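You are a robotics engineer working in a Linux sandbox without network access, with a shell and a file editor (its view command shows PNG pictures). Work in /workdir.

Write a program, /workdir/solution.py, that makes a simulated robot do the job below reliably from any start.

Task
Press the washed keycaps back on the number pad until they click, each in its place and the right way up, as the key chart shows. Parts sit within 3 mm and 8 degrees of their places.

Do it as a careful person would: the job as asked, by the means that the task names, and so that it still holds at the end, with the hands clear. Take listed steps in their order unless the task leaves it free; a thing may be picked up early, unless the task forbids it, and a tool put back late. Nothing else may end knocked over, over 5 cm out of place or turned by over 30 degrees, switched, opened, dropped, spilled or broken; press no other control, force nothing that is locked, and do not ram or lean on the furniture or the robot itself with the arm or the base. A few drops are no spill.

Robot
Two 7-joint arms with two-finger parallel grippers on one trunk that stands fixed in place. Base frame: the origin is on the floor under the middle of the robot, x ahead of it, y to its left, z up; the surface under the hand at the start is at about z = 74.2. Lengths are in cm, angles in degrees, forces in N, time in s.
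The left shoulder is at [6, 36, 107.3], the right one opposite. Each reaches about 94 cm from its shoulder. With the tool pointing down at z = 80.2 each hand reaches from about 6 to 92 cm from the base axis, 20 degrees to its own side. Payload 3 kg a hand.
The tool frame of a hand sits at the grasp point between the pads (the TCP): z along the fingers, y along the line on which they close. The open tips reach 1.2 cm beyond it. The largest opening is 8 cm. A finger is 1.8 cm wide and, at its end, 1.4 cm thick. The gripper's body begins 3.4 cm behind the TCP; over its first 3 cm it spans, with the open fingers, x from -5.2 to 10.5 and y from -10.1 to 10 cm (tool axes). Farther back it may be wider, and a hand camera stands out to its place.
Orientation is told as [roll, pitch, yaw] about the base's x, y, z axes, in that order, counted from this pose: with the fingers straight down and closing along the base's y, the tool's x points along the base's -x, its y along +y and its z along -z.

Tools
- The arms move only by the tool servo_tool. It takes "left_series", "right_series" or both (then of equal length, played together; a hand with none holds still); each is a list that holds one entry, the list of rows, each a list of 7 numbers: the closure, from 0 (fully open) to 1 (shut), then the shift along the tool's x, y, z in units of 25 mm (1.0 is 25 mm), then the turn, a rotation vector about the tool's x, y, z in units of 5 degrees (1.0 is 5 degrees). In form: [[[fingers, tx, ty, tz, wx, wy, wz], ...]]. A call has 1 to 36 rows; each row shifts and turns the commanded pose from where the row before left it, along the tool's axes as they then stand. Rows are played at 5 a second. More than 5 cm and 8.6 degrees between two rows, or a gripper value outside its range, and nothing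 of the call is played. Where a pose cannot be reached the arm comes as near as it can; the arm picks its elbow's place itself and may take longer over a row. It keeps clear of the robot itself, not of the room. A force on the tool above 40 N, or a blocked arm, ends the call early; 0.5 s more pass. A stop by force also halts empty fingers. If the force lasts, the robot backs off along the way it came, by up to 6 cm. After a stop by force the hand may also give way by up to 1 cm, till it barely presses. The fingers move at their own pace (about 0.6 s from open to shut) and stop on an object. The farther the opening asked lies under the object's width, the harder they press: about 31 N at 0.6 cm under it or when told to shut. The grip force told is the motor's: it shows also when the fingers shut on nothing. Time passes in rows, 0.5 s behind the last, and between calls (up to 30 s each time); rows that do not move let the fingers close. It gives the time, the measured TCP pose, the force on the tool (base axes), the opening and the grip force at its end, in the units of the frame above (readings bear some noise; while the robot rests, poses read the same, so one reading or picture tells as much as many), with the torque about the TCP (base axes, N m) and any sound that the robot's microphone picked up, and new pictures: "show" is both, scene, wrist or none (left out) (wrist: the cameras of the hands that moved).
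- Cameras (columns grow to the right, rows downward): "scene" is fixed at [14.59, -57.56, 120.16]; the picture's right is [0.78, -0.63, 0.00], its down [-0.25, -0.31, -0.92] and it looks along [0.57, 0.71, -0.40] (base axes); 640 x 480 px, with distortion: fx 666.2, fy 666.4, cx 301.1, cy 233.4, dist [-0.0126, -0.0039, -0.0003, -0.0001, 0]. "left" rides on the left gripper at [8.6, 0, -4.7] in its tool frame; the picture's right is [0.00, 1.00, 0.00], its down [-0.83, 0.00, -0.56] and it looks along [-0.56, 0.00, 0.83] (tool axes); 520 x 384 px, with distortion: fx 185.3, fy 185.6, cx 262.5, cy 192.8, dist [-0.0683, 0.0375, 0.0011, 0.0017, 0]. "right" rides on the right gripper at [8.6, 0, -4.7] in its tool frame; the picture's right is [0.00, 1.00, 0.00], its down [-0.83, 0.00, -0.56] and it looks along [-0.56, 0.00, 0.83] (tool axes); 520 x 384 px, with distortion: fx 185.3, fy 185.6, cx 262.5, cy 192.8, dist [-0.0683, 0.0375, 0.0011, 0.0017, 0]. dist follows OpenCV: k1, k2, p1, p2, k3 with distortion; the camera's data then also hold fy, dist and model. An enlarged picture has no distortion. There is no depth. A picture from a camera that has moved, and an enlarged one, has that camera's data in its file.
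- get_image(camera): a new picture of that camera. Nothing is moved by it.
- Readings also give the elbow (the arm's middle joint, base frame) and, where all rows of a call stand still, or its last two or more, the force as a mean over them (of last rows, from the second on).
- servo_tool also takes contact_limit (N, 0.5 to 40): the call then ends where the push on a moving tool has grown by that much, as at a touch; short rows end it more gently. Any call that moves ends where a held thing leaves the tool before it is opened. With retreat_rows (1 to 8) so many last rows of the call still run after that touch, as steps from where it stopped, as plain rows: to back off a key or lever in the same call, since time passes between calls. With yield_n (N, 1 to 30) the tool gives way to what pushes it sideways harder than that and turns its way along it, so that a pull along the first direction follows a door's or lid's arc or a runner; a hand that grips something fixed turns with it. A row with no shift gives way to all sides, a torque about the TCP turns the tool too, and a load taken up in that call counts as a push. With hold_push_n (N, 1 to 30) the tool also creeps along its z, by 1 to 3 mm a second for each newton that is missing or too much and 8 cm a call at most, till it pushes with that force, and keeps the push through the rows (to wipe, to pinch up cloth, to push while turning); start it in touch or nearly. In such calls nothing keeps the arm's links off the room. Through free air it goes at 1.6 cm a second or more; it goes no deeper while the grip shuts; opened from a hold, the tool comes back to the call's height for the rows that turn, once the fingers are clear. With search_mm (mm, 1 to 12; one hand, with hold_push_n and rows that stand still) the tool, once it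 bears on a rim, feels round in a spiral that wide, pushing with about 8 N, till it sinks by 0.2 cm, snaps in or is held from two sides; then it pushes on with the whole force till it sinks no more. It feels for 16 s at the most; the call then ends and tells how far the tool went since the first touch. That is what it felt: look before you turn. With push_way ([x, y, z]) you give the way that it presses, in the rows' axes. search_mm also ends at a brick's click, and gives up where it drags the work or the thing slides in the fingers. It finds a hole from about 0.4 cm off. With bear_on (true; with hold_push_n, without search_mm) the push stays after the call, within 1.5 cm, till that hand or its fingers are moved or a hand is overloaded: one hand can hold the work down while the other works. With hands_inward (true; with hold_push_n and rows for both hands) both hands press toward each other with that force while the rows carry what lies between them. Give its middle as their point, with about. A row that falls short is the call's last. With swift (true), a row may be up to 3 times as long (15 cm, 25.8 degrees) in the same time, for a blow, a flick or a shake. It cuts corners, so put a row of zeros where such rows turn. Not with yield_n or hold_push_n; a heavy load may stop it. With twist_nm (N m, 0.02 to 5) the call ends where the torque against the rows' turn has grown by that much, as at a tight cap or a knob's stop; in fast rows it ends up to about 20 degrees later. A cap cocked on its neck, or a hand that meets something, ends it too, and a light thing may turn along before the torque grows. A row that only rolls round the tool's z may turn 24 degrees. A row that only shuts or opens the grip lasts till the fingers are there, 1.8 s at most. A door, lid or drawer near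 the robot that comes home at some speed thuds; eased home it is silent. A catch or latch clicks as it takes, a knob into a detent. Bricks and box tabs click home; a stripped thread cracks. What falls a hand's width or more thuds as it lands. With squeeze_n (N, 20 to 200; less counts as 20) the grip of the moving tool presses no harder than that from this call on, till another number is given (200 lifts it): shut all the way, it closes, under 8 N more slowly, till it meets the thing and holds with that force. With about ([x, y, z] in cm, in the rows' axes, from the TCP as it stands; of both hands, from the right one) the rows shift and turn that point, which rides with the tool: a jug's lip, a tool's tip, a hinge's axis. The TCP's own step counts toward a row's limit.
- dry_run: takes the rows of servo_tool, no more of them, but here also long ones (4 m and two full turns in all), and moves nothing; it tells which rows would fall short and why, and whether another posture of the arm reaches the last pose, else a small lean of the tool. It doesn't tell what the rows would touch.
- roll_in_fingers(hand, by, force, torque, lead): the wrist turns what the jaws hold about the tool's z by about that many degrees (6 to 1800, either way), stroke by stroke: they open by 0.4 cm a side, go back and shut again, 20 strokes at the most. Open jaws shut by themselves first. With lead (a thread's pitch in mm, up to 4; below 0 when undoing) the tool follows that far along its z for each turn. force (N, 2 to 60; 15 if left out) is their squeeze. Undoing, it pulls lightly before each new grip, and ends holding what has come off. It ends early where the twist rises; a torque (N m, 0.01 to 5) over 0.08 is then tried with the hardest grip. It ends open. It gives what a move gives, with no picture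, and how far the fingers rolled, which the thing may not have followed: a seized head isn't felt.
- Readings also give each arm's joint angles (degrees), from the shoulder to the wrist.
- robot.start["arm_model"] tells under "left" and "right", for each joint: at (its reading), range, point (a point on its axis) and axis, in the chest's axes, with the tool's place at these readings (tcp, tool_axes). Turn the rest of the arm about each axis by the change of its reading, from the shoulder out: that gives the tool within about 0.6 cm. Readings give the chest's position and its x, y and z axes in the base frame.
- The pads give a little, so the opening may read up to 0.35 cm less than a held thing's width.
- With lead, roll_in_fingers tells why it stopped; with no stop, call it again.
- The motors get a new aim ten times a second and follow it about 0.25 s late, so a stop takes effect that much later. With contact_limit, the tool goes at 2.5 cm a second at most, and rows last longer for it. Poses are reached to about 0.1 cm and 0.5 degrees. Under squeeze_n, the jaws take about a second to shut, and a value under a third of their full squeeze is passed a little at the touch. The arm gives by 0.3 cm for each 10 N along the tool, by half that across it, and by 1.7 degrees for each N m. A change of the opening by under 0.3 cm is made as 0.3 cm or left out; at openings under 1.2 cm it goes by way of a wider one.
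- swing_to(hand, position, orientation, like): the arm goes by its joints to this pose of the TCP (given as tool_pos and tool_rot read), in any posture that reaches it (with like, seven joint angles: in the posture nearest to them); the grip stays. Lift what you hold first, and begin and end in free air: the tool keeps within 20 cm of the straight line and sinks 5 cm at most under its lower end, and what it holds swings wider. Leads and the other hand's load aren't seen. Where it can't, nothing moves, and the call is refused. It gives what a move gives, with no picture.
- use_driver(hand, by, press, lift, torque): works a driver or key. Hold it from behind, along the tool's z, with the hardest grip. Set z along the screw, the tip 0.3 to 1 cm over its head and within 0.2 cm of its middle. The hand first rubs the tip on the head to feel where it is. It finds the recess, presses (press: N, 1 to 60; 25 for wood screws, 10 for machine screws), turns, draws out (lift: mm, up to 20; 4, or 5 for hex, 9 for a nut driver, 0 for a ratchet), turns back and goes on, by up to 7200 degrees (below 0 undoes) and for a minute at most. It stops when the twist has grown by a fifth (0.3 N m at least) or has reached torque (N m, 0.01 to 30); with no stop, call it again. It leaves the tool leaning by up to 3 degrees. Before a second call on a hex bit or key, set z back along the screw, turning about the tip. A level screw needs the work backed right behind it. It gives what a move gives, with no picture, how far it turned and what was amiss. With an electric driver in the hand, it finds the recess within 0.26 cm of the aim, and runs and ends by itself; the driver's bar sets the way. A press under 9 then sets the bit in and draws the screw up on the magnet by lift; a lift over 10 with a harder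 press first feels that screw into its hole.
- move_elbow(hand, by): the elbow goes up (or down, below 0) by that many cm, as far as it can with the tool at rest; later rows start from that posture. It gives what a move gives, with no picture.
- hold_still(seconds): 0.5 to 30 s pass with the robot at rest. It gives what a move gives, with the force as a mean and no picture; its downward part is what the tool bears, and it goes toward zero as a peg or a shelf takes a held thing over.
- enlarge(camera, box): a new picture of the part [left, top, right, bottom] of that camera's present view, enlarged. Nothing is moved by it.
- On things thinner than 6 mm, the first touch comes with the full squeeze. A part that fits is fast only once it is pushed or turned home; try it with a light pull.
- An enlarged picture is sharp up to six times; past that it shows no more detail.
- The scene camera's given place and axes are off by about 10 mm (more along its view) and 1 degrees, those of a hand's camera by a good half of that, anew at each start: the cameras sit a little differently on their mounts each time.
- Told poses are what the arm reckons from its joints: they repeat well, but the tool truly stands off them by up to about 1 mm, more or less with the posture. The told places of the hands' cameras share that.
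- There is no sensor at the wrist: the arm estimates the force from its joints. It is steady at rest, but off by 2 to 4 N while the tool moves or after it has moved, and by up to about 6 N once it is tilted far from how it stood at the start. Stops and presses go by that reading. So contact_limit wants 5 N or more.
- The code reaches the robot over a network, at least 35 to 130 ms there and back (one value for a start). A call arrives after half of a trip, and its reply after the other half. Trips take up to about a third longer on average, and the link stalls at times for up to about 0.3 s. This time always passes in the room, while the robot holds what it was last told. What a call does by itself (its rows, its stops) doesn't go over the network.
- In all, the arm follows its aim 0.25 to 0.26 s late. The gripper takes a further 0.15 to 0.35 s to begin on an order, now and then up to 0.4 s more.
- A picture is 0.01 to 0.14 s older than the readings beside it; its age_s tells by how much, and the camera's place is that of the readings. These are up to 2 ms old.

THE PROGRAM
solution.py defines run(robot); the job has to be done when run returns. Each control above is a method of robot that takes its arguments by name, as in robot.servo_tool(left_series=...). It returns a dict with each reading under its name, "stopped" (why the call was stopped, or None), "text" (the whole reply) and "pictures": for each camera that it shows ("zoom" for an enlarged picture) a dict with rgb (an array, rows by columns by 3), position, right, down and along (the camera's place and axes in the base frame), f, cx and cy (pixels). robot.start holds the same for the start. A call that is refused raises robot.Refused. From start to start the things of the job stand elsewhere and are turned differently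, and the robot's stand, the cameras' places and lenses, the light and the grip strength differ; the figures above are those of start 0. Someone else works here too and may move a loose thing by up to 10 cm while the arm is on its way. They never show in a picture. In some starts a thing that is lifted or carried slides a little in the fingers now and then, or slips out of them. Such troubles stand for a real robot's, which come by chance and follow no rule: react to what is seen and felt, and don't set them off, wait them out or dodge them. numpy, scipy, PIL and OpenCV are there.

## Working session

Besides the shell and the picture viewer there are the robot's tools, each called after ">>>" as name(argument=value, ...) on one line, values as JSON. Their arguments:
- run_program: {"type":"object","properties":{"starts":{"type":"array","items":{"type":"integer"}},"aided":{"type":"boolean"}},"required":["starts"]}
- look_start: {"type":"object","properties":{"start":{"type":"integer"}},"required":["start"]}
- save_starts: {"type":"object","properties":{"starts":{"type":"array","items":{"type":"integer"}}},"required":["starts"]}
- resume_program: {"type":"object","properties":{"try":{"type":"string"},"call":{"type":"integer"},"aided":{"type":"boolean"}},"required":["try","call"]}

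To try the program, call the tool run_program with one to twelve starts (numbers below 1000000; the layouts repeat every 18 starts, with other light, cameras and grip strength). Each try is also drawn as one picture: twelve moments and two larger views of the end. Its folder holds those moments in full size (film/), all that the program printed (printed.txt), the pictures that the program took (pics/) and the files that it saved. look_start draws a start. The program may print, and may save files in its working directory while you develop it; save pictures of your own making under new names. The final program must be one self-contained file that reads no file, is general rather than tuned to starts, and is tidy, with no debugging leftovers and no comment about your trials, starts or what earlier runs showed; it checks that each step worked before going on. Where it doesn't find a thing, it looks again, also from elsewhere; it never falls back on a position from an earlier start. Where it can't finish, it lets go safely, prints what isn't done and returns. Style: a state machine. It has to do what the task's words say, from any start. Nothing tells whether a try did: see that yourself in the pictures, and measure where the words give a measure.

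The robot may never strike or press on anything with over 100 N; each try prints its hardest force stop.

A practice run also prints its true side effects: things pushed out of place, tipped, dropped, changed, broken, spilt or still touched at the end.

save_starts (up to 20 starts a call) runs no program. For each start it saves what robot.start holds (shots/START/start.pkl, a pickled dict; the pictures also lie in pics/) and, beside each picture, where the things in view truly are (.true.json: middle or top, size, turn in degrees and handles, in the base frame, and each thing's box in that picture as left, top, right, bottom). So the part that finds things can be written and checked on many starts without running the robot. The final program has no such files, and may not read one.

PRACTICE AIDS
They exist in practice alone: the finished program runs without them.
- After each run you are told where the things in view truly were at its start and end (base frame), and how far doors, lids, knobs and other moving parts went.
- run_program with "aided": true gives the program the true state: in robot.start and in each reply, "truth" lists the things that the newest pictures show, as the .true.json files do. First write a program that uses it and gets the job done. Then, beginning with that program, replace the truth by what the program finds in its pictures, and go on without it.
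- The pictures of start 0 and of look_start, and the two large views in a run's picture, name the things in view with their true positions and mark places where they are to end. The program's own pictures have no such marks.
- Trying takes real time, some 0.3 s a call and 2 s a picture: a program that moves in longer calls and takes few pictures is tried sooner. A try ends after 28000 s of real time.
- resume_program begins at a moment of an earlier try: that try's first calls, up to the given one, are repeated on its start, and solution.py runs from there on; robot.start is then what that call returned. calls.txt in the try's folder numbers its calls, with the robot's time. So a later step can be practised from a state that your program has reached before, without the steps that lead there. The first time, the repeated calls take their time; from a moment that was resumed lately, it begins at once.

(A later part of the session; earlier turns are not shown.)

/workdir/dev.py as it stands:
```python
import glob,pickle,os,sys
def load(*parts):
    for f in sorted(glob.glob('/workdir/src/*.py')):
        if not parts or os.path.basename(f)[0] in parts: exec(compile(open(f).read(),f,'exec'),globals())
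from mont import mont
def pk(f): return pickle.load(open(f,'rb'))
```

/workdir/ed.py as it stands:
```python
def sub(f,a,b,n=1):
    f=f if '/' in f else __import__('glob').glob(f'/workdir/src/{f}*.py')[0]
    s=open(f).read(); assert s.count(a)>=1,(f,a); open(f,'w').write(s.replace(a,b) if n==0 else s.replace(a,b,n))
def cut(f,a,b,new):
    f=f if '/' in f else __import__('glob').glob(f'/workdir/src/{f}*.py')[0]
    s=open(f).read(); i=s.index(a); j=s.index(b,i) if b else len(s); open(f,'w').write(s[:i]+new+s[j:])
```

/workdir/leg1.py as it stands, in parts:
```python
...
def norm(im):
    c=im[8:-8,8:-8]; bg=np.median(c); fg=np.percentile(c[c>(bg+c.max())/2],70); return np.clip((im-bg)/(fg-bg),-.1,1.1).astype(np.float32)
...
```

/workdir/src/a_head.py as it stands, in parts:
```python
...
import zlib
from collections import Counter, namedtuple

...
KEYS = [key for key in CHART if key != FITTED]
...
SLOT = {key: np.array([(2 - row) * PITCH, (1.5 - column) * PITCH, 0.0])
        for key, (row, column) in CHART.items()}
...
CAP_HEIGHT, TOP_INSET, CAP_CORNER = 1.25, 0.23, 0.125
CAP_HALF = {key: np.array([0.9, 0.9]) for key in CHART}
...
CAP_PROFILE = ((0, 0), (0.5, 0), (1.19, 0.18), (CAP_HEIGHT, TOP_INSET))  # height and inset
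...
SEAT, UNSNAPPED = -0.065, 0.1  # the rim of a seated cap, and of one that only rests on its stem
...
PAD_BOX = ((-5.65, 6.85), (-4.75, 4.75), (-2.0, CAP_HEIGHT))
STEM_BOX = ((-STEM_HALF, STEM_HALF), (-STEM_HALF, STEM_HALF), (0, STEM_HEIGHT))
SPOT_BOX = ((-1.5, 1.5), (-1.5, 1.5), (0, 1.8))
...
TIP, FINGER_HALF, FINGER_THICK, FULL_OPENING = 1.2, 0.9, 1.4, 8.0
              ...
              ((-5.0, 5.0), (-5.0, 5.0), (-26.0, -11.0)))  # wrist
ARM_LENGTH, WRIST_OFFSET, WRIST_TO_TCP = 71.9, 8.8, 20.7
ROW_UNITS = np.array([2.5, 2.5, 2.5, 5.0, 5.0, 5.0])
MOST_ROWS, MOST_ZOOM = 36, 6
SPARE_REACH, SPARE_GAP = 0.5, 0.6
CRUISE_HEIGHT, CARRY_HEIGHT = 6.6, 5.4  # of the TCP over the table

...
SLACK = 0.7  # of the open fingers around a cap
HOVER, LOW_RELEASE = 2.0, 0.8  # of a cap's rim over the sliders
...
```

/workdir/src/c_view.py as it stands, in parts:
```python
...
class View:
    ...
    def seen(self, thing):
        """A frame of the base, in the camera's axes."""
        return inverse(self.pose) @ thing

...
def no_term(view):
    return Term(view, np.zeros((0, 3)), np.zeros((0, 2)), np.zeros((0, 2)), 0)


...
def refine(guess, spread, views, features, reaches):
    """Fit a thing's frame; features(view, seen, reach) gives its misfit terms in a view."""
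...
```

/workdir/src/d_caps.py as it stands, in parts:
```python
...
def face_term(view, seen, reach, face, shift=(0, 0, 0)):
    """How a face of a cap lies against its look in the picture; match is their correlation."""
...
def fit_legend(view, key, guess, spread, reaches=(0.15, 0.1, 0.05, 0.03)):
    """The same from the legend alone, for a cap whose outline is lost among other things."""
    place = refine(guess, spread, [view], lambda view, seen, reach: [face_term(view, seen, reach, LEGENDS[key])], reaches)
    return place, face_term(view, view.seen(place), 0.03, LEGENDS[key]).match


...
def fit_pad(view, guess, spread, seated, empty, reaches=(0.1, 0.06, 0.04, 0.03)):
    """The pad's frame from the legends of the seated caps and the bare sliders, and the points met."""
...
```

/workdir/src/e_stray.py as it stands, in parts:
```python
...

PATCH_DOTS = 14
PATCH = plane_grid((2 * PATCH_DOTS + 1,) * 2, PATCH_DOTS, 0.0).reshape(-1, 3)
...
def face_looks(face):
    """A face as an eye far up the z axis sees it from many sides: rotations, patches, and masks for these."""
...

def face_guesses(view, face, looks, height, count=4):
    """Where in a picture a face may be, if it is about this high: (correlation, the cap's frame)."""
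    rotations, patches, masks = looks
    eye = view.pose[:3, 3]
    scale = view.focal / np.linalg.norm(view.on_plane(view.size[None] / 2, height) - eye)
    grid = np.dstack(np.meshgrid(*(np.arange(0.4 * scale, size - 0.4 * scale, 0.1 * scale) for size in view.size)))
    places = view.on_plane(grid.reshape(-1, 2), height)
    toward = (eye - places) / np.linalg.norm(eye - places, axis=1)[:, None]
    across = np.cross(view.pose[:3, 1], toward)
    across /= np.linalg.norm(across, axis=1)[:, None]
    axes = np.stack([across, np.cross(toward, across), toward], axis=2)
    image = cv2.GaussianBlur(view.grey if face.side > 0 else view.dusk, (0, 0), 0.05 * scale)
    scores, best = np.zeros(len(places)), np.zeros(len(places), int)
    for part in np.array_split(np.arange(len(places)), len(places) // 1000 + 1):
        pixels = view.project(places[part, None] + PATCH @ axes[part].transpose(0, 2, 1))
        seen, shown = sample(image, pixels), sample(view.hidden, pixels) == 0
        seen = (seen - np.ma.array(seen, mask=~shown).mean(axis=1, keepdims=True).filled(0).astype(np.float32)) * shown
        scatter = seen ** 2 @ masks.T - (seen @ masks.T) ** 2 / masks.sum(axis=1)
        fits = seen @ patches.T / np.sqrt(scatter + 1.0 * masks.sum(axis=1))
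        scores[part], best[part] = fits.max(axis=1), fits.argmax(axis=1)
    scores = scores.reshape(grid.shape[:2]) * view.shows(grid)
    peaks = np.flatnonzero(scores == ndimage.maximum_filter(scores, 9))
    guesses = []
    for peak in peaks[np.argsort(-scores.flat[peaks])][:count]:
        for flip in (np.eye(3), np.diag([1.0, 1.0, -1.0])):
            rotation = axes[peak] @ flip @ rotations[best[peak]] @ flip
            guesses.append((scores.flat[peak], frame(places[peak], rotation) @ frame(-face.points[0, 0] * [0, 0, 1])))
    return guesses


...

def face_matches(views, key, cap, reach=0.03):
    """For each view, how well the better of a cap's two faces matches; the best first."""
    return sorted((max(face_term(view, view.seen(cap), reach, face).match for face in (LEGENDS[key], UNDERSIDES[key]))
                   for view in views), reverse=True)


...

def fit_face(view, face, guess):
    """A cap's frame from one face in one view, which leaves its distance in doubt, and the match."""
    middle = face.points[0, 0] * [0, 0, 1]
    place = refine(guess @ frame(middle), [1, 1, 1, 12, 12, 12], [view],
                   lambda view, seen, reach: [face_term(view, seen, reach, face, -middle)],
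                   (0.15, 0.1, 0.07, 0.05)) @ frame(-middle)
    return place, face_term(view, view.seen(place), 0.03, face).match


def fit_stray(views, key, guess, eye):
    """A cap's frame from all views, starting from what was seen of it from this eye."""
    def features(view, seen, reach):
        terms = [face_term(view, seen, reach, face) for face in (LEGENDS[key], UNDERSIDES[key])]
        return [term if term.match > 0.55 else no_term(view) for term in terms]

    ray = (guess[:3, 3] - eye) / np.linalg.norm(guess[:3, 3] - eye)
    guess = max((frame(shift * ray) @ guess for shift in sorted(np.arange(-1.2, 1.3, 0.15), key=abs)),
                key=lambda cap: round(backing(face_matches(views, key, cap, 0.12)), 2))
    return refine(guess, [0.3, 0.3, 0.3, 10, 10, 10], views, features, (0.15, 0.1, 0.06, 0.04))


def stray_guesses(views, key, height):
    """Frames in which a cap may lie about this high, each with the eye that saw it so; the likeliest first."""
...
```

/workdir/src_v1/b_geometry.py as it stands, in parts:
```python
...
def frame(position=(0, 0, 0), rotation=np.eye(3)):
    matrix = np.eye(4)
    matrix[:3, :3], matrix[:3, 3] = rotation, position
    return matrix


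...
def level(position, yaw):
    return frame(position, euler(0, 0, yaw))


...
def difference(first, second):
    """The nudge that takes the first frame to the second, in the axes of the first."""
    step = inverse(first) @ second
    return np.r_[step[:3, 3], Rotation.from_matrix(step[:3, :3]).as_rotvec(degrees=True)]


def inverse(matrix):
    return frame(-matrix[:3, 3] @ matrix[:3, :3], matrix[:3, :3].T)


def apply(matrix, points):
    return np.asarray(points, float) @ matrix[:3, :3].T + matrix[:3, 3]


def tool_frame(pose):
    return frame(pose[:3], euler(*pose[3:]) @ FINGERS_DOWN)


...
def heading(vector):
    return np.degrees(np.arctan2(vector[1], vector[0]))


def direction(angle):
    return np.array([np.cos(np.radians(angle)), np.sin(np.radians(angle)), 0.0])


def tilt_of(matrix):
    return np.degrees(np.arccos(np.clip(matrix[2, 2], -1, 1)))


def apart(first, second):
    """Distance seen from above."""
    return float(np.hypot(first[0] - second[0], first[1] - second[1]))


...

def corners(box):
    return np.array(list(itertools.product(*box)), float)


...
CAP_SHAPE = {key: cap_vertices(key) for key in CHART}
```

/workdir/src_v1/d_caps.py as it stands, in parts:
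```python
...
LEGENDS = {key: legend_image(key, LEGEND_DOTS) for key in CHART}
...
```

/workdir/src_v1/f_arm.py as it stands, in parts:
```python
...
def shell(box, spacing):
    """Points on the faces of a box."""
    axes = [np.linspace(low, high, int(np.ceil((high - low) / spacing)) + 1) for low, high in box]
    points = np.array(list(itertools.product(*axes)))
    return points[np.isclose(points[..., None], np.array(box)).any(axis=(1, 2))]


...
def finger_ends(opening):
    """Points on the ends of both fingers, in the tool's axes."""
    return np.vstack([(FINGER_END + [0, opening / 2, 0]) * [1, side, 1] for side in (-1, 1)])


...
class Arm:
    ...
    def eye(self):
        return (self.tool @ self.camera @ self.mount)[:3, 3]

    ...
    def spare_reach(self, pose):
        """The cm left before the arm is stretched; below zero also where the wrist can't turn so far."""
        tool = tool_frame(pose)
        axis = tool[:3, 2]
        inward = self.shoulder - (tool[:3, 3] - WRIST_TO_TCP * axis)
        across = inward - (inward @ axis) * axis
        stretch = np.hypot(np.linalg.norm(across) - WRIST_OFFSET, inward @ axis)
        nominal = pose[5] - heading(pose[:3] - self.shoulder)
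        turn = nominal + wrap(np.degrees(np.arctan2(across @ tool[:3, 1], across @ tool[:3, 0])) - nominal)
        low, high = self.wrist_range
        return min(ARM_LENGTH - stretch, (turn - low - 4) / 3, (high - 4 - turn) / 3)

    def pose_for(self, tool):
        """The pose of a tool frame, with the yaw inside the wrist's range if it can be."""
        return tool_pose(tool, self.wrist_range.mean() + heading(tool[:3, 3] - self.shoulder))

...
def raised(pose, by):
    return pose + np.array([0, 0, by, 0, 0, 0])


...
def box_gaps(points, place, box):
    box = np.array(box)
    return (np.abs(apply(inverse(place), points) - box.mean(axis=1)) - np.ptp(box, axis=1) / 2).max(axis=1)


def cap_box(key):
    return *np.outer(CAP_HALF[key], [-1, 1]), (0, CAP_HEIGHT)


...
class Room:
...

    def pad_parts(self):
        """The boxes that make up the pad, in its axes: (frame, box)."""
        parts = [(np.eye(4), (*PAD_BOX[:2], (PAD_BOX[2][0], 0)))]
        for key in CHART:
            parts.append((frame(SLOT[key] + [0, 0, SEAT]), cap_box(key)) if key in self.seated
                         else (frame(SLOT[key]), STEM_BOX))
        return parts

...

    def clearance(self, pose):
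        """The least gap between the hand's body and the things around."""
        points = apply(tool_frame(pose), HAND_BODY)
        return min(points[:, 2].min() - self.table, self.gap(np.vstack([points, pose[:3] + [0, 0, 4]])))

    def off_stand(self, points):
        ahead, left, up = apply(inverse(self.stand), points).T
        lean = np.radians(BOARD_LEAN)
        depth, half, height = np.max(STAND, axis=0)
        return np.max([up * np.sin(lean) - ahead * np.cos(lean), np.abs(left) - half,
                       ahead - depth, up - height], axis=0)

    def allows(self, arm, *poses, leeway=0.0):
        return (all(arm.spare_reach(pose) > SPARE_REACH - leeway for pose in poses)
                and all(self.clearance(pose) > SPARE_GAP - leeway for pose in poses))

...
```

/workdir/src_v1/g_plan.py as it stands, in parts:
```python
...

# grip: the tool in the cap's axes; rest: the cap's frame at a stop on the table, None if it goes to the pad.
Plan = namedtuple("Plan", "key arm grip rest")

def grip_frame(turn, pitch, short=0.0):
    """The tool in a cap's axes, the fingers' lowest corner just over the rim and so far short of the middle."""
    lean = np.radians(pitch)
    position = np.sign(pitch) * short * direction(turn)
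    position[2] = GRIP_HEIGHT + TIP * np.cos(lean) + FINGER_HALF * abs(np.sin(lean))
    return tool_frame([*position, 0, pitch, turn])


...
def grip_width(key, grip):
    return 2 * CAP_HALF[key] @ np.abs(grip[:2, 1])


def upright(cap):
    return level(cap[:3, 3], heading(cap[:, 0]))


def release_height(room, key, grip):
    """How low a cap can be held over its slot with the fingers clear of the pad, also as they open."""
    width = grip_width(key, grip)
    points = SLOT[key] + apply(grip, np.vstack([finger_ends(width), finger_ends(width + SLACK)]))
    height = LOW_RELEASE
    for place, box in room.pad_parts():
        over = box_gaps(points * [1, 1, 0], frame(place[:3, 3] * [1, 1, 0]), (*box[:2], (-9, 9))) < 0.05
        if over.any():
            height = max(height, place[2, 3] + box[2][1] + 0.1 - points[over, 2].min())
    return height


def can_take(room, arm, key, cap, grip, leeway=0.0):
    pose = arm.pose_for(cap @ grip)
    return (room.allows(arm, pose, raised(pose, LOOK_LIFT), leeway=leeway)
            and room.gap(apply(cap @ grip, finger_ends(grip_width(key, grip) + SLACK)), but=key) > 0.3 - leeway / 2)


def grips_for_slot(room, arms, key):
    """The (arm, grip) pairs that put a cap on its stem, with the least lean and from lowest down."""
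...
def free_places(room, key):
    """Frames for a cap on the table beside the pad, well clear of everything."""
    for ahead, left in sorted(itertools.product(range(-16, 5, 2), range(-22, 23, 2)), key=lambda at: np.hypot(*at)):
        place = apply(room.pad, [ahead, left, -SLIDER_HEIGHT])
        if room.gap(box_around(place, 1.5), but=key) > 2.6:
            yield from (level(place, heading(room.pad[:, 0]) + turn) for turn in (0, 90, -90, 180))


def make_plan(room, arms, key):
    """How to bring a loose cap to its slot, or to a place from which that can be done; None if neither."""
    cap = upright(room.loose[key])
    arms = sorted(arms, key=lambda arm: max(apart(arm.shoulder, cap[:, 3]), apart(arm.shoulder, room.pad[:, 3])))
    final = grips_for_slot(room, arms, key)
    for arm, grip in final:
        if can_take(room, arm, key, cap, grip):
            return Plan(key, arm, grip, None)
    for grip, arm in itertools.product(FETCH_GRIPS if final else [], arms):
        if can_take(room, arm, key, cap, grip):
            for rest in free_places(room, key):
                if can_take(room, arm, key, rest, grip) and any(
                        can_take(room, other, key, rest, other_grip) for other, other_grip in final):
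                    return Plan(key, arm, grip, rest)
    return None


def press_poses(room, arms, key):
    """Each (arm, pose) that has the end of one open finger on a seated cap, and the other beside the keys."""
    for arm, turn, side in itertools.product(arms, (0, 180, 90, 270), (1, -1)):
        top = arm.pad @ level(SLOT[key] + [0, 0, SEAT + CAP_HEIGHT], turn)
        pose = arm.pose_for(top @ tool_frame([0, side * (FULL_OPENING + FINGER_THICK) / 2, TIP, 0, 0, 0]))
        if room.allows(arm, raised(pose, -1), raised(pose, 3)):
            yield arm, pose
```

View /workdir/v/a.png

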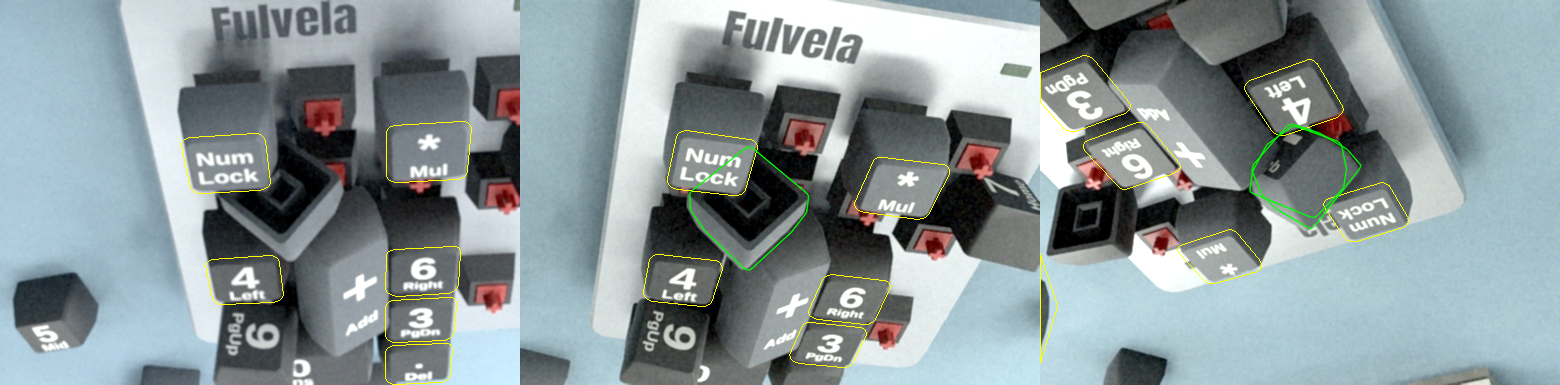

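```bash
cd /workdir && python3 - <<'EOF'
from ed import *
# ---- stray perception
cut('e_stray','def fit_stray',None,'''def stray_guesses(views, keys, height):
    """How one of these caps may lie at about this height, the likeliest first."""
    fits = []
    shapes = {tuple(sorted(CAP_HALF[key])): key for key in keys[::-1]}
    for key, face in [(key, LEGENDS[key]) for key in keys] + [(key, UNDERSIDES[key]) for key in shapes.values()]:
        looks = face_looks(face)
        for view in views:
            for guess in face_guesses(view, face, looks, height):
                cap, match = fit_face(view, face, guess)
                fits.append((match - 0.06 * face.side, Stray(key, cap, face.side, view.pose[:3, 3])))
    return [stray for _, stray in sorted(fits, key=lambda fit: -fit[0])]


def fit_stray(views, stray):
    """Fit a guess to all views: (how strongly they back it, the fitted guess)."""
    def features(view, seen, reach):
        terms = [face_term(view, seen, reach, face) for face in (LEGENDS[stray.key], UNDERSIDES[stray.key])]
        return [term if term.match > 0.55 else no_term(view) for term in terms]

    def backing(cap, reach=0.12):
        return sum((term.match - 0.55) ** 2 for view in views
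                   for term in features(view, view.seen(cap), reach) if term.match)

    ray = (stray.cap[:3, 3] - stray.eye) / np.linalg.norm(stray.cap[:3, 3] - stray.eye)
    cap = max((frame(shift * ray) @ stray.cap for shift in sorted(np.arange(-1.2, 1.3, 0.15), key=abs)),
              key=lambda cap: round(backing(cap), 2))
    cap = max((cap @ level([0, 0, 0], turn) for turn in (0, 90, 180, 270)), key=backing)
    cap = refine(cap, [0.3, 0.3, 0.3, 10, 10, 10], views, features, (0.15, 0.1, 0.06, 0.04))
    return backing(cap, 0.04), stray._replace(cap=cap)
''')
cut('e_stray','def face_matches','def fit_face','')
sub('e_stray','PATCH_DOTS = 14','# side: of the face that was seen from the eye.\nStray = namedtuple("Stray", "key cap side eye")\nPATCH_DOTS = 14')
sub('e_stray','height, count=4):','height, count=3):')
sub('e_stray','"""Where in a picture a face may be, if it is about this high: (correlation, the cap\'s frame)."""','"""Frames of the cap for the places in a picture that look most like its face, if that is about this high."""')
sub('e_stray','guesses.append((scores.flat[peak], frame(places[peak], rotation) @ frame(-face.points[0, 0] * [0, 0, 1])))','guesses.append(frame(places[peak], rotation) @ frame(-face.points[0, 0] * [0, 0, 1]))')
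# ---- geometry, room
sub('b_geo','def corners(box):','''def middle_of(cap):
    return apply(cap, [0, 0, CAP_HEIGHT / 2])


def corners(box):''')
sub('f_arm','''        return min(ARM_LENGTH - stretch, (turn - low - 4) / 3, (high - 4 - turn) / 3)''',
'''        lean = np.degrees(np.arcsin(axis @ direction(heading(inward))))
        return min(ARM_LENGTH - stretch, (turn - low - 4) / 3, (high - 4 - turn) / 3, (MOST_INWARD_LEAN - lean) / 3)''')
sub('a_head','ARM_LENGTH, WRIST_OFFSET, WRIST_TO_TCP = 71.9, 8.8, 20.7','ARM_LENGTH, WRIST_OFFSET, WRIST_TO_TCP = 71.9, 8.8, 20.7\nMOST_INWARD_LEAN = 30.0\nPITCHES = range(-20, 51, 5)  # at which the hand can work on the table')
sub('a_head','CRUISE_HEIGHT, CARRY_HEIGHT = 6.6, 5.4  # of the TCP over the table','CRUISE_HEIGHT, CARRY_HEIGHT = 6.6, 4.0  # over the table: of the TCP, and of a cap in the fingers')
cut('f_arm','    def pad_parts','    def clearance','''    def known_caps(self):
        return {key: self.pad @ frame(SLOT[key] + [0, 0, SEAT]) for key in self.seated} | self.loose

    def things(self, but=None, stems=True):
        """The pad's case and bare stems, the caps but one, and the unread things: (frame, box)."""
        things = [(self.pad, (*PAD_BOX[:2], (PAD_BOX[2][0], 0)))]
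        things += [(self.pad @ frame(SLOT[key]), STEM_BOX) for key in KEYS if stems and key not in self.seated]
        things += [(place, cap_box(key)) for key, place in self.known_caps().items() if key != but]
        return things + [(frame(spot), SPOT_BOX) for spot in self.spots]

    def gap(self, points, but=None):
        """The least gap between these points and the stand or the things on the table but one."""
        if self.stand is None:
            return np.inf
        gaps = [self.off_stand(points).min()]
        points = points[points[:, 2] < self.table + 7]
        if len(points):
            middle = points.mean(axis=0)
            span = np.linalg.norm(points - middle, axis=1).max()
            gaps += [box_gaps(points, place, box).min() for place, box in self.things(but)
                     if apart(place[:, 3], middle) < span + np.ptp(box) + 3]
        return min(gaps)

    def relief(self, margin, but=None, stems=True):
        """A function that gives the height of what is under points, or within a margin of that."""
        to_pad = inverse(level(self.pad[:3, 3] * [1, 1, 0], heading(self.pad[:, 0])))
        solids = np.array([apply(to_pad @ place, corners(box)) for place, box in self.things(but, stems)])
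        low, high = solids.min(axis=1), solids.max(axis=1)

        def heights(points):
            at = apply(to_pad, points)[:, None, :2]
            over = ((at > low[:, :2] - margin) & (at < high[:, :2] + margin)).all(axis=2)
            return np.where(over, high[:, 2], self.table).max(axis=1)
        return heights

    def has_room(self, cap, leeway):
        """Whether a cap can lie so, rather than inside the table or another thing."""
        return min(self.gap(middle_of(cap)[None]), middle_of(cap)[2] - self.table - 0.3) > -leeway

    def astray(self, key):
        """Whether a loose cap lies otherwise than upright on the table."""
        return tilt_of(self.loose[key]) > 8 or self.loose[key][2, 3] > self.table + 0.6

''')
# ---- plans
cut('g_plan','# grip: the tool','def grip_frame','''# grip: the tool in the cap's axes; rest: the cap's frame at a stop on the table, if one is planned.
Plan = namedtuple("Plan", "key arm grip rest")


''')
sub('g_plan','    return 2 * CAP_HALF[key] @ np.abs(grip[:2, 1])\n','''    return np.ptp(CAP_SHAPE[key] @ grip[:3, 1])


def pinched(grip):
    """A cap's frame in the tool's axes, once the fingers have turned it square and pushed it to the middle."""
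    cap = inverse(grip)
    axis = cap[:3, np.abs(cap[1, :3]).argmax()]
    turn = Rotation.align_vectors([[0, np.sign(axis[1]), 0]], [axis])[0].as_matrix()
    return frame(middle_of(cap) * [1, 0, 1], turn @ cap[:3, :3]) @ frame([0, 0, -CAP_HEIGHT / 2])
''')
cut('g_plan','def release_height','def can_take','''def release_height(room, key, grip):
    """How low a cap can be held over its slot with the fingers clear of the pad, also as they open."""
    width = grip_width(key, grip)
    points = apply(room.pad @ frame(SLOT[key]) @ grip, np.vstack([finger_ends(width), finger_ends(width + SLACK)]))
    return max(LOW_RELEASE, (room.relief(0.05, key)(points) - points[:, 2]).max() + 0.1)


''')
sub('g_plan','def make_plan(room, arms, key):','def make_plan(room, arms, key, failures):')
sub('g_plan','''    final = grips_for_slot(room, arms, key)
''','''    final = deque(grips_for_slot(room, arms, key))
    final.rotate(-failures)
''')
sub('a_head','Counter, namedtuple','Counter, deque, namedtuple')
sub('g_plan','def press_poses','''def on_stem(lie):
    """Whether a cap that is so far from resting on a stem does rest on it."""
    return np.linalg.norm(lie[:3]) < 0.25 and np.abs(lie[3:5]).max() < 4.5 and abs(lie[5]) < 6.5


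def bite(key, cap, axis):
    """How much of a cap's two flanks across this axis the fingers cover; where they slope, it counts less."""
    half = np.r_[CAP_HALF[key], CAP_HEIGHT / 2]
    spans = [[-1, 1] if each == axis else np.linspace(-0.92, 0.92, 12) for each in range(3)]
    points = np.array(list(itertools.product(*spans))) * half + [0, 0, half[2]]
    worth = np.where((points[:, 2] < CAP_PROFILE[1][0]) & (axis < 2), 1.0, 0.3) * 4 * half.prod() / half[axis] / 144
    x, y, z = apply(cap, points).T
    covered = worth * (np.abs(x) < FINGER_HALF) * (z < TIP - 0.03)
    return min(covered[y > 0].sum(), covered[y < 0].sum())


def tilt_at(pitch, held):
    return tilt_of(tool_frame([0, 0, 0, 0, pitch, 0]) @ held)


def pinches(room, key):
    """(cost, grip) for a cap as it lies. A good one is deep, square to the cap, and lets the hand set it upright."""
    cap = room.loose[key]
    hull = apply(cap, CAP_SHAPE[key])
    astride = tilt_of(cap) < 12 and min(apart(apply(room.pad, slot), cap[:, 3]) for slot in SLOT.values()) < 0.25
    relief = room.relief(0.08, key, stems=not astride)
    for axis, side, skew, pitch in itertools.product(range(3), (90, -90), (0, 15, -15, 30, -30), (0, -20, 20, 50)):
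        yaw = heading(cap[:, axis]) + side + skew
        askew = np.degrees(np.arccos(min(abs(cap[:3, axis] @ direction(yaw + 90)), 1)))
        if askew > 42:
            continue
        tool = tool_frame([*middle_of(cap), 0, pitch, yaw])
        span = apply(inverse(tool), hull)[:, 1]
        half = (np.ptp(span) + SLACK) / 2 + FINGER_THICK
        swept = shell(((-FINGER_HALF, FINGER_HALF), (-half, half), (-0.5, TIP)), 0.4)
        for shift in np.arange(-1.0, 1.1, 0.2):
            moved = frame(shift * direction(yaw)) @ tool @ frame([0, (span.min() + span.max()) / 2, -0.6])
            points = apply(moved, swept)
            moved[2, 3] += (np.maximum(relief(points), hull[:, 2].min() + 0.03) - points[:, 2]).max() + 0.12
            grip = inverse(cap) @ moved
            hold = bite(key, inverse(grip), axis)
            if hold > 0.04:
                tilt = min(tilt_at(each, pinched(grip)) for each in PITCHES)
                yield (askew / 50 - np.sqrt(2 * min(hold, 0.8)) + max(tilt - 15, 0) / 100
                       + abs(pitch) / 300 + abs(shift) / 20), grip


def pinch_plan(room, arms, key, failures):
    """How to take hold of a cap in any position, to set it on the table; None if the fingers have no room."""
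    cap, tried = room.loose[key], []
    for _, grip in sorted(pinches(room, key), key=lambda pinch: pinch[0]):
        if any(abs(grip[:3, 1] @ plan.grip[:3, 1]) > 0.9 for plan in tried):
            continue
        for arm in sorted(arms, key=lambda arm: apart(arm.shoulder, cap[:, 3])):
            pose = arm.pose_for(cap @ grip)
            if room.allows(arm, pose, raised(pose, 3), leeway=0.2):
                tried.append(Plan(key, arm, grip, None))
                break
        if len(tried) > failures:
            break
    return tried[failures % len(tried)] if tried else None


def rest_frames(room, arm, key, held):
    """Frames for a held cap on a free place of the table, as nearly upright as the hand can bring it."""
    for pitch in sorted(PITCHES, key=lambda pitch: tilt_at(pitch, held) + abs(pitch) / 10):
        for place in free_places(room, key):
            yaw = heading(place[:, 0]) if abs(pitch) < 25 else heading(place[:3, 3] - arm.shoulder) + 180
            cap = tool_frame([0, 0, 0, 0, pitch, yaw]) @ held
            lowest = apply(cap, CAP_SHAPE[key])[:, 2].min()
            yield frame(place[:3, 3] - [*middle_of(cap)[:2], lowest]) @ cap


def press_poses''')
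EOF
cat > seat1.py <<'EOF'
from lk import *
A=[];B=[]
for run in ('026_start14','025_start8','026_start10'):
    for n,d in looks(run).items():
        if d['names'][1:2]==['inspect']:
            v=view(d); e=[k for k in KEYS if k not in d['seated'] and k!=d['key']]; pad=fit_pad(v,d['pad'],[.05]*5+[.1],d['seated'],e)[0]
            for k in [d['key'],*list(d['seated'])[:3]]:
                s=pad@frame(SLOT[k]); c,m=fit_legend(v,k,s,[0,0,.2,0,0,5])
                if m>.9: (A if k==d['key'] else B).append(difference(s,c)[2])
print(np.percentile(A,[0,10,50,90,100]),np.percentile(B,[0,10,50,90,100]))
EOF
python3 seat1.py
```

```text
[ 0.03  0.03  0.06  0.08  0.09] [-0.08 -0.07 -0.07 -0.06 -0.06]
```

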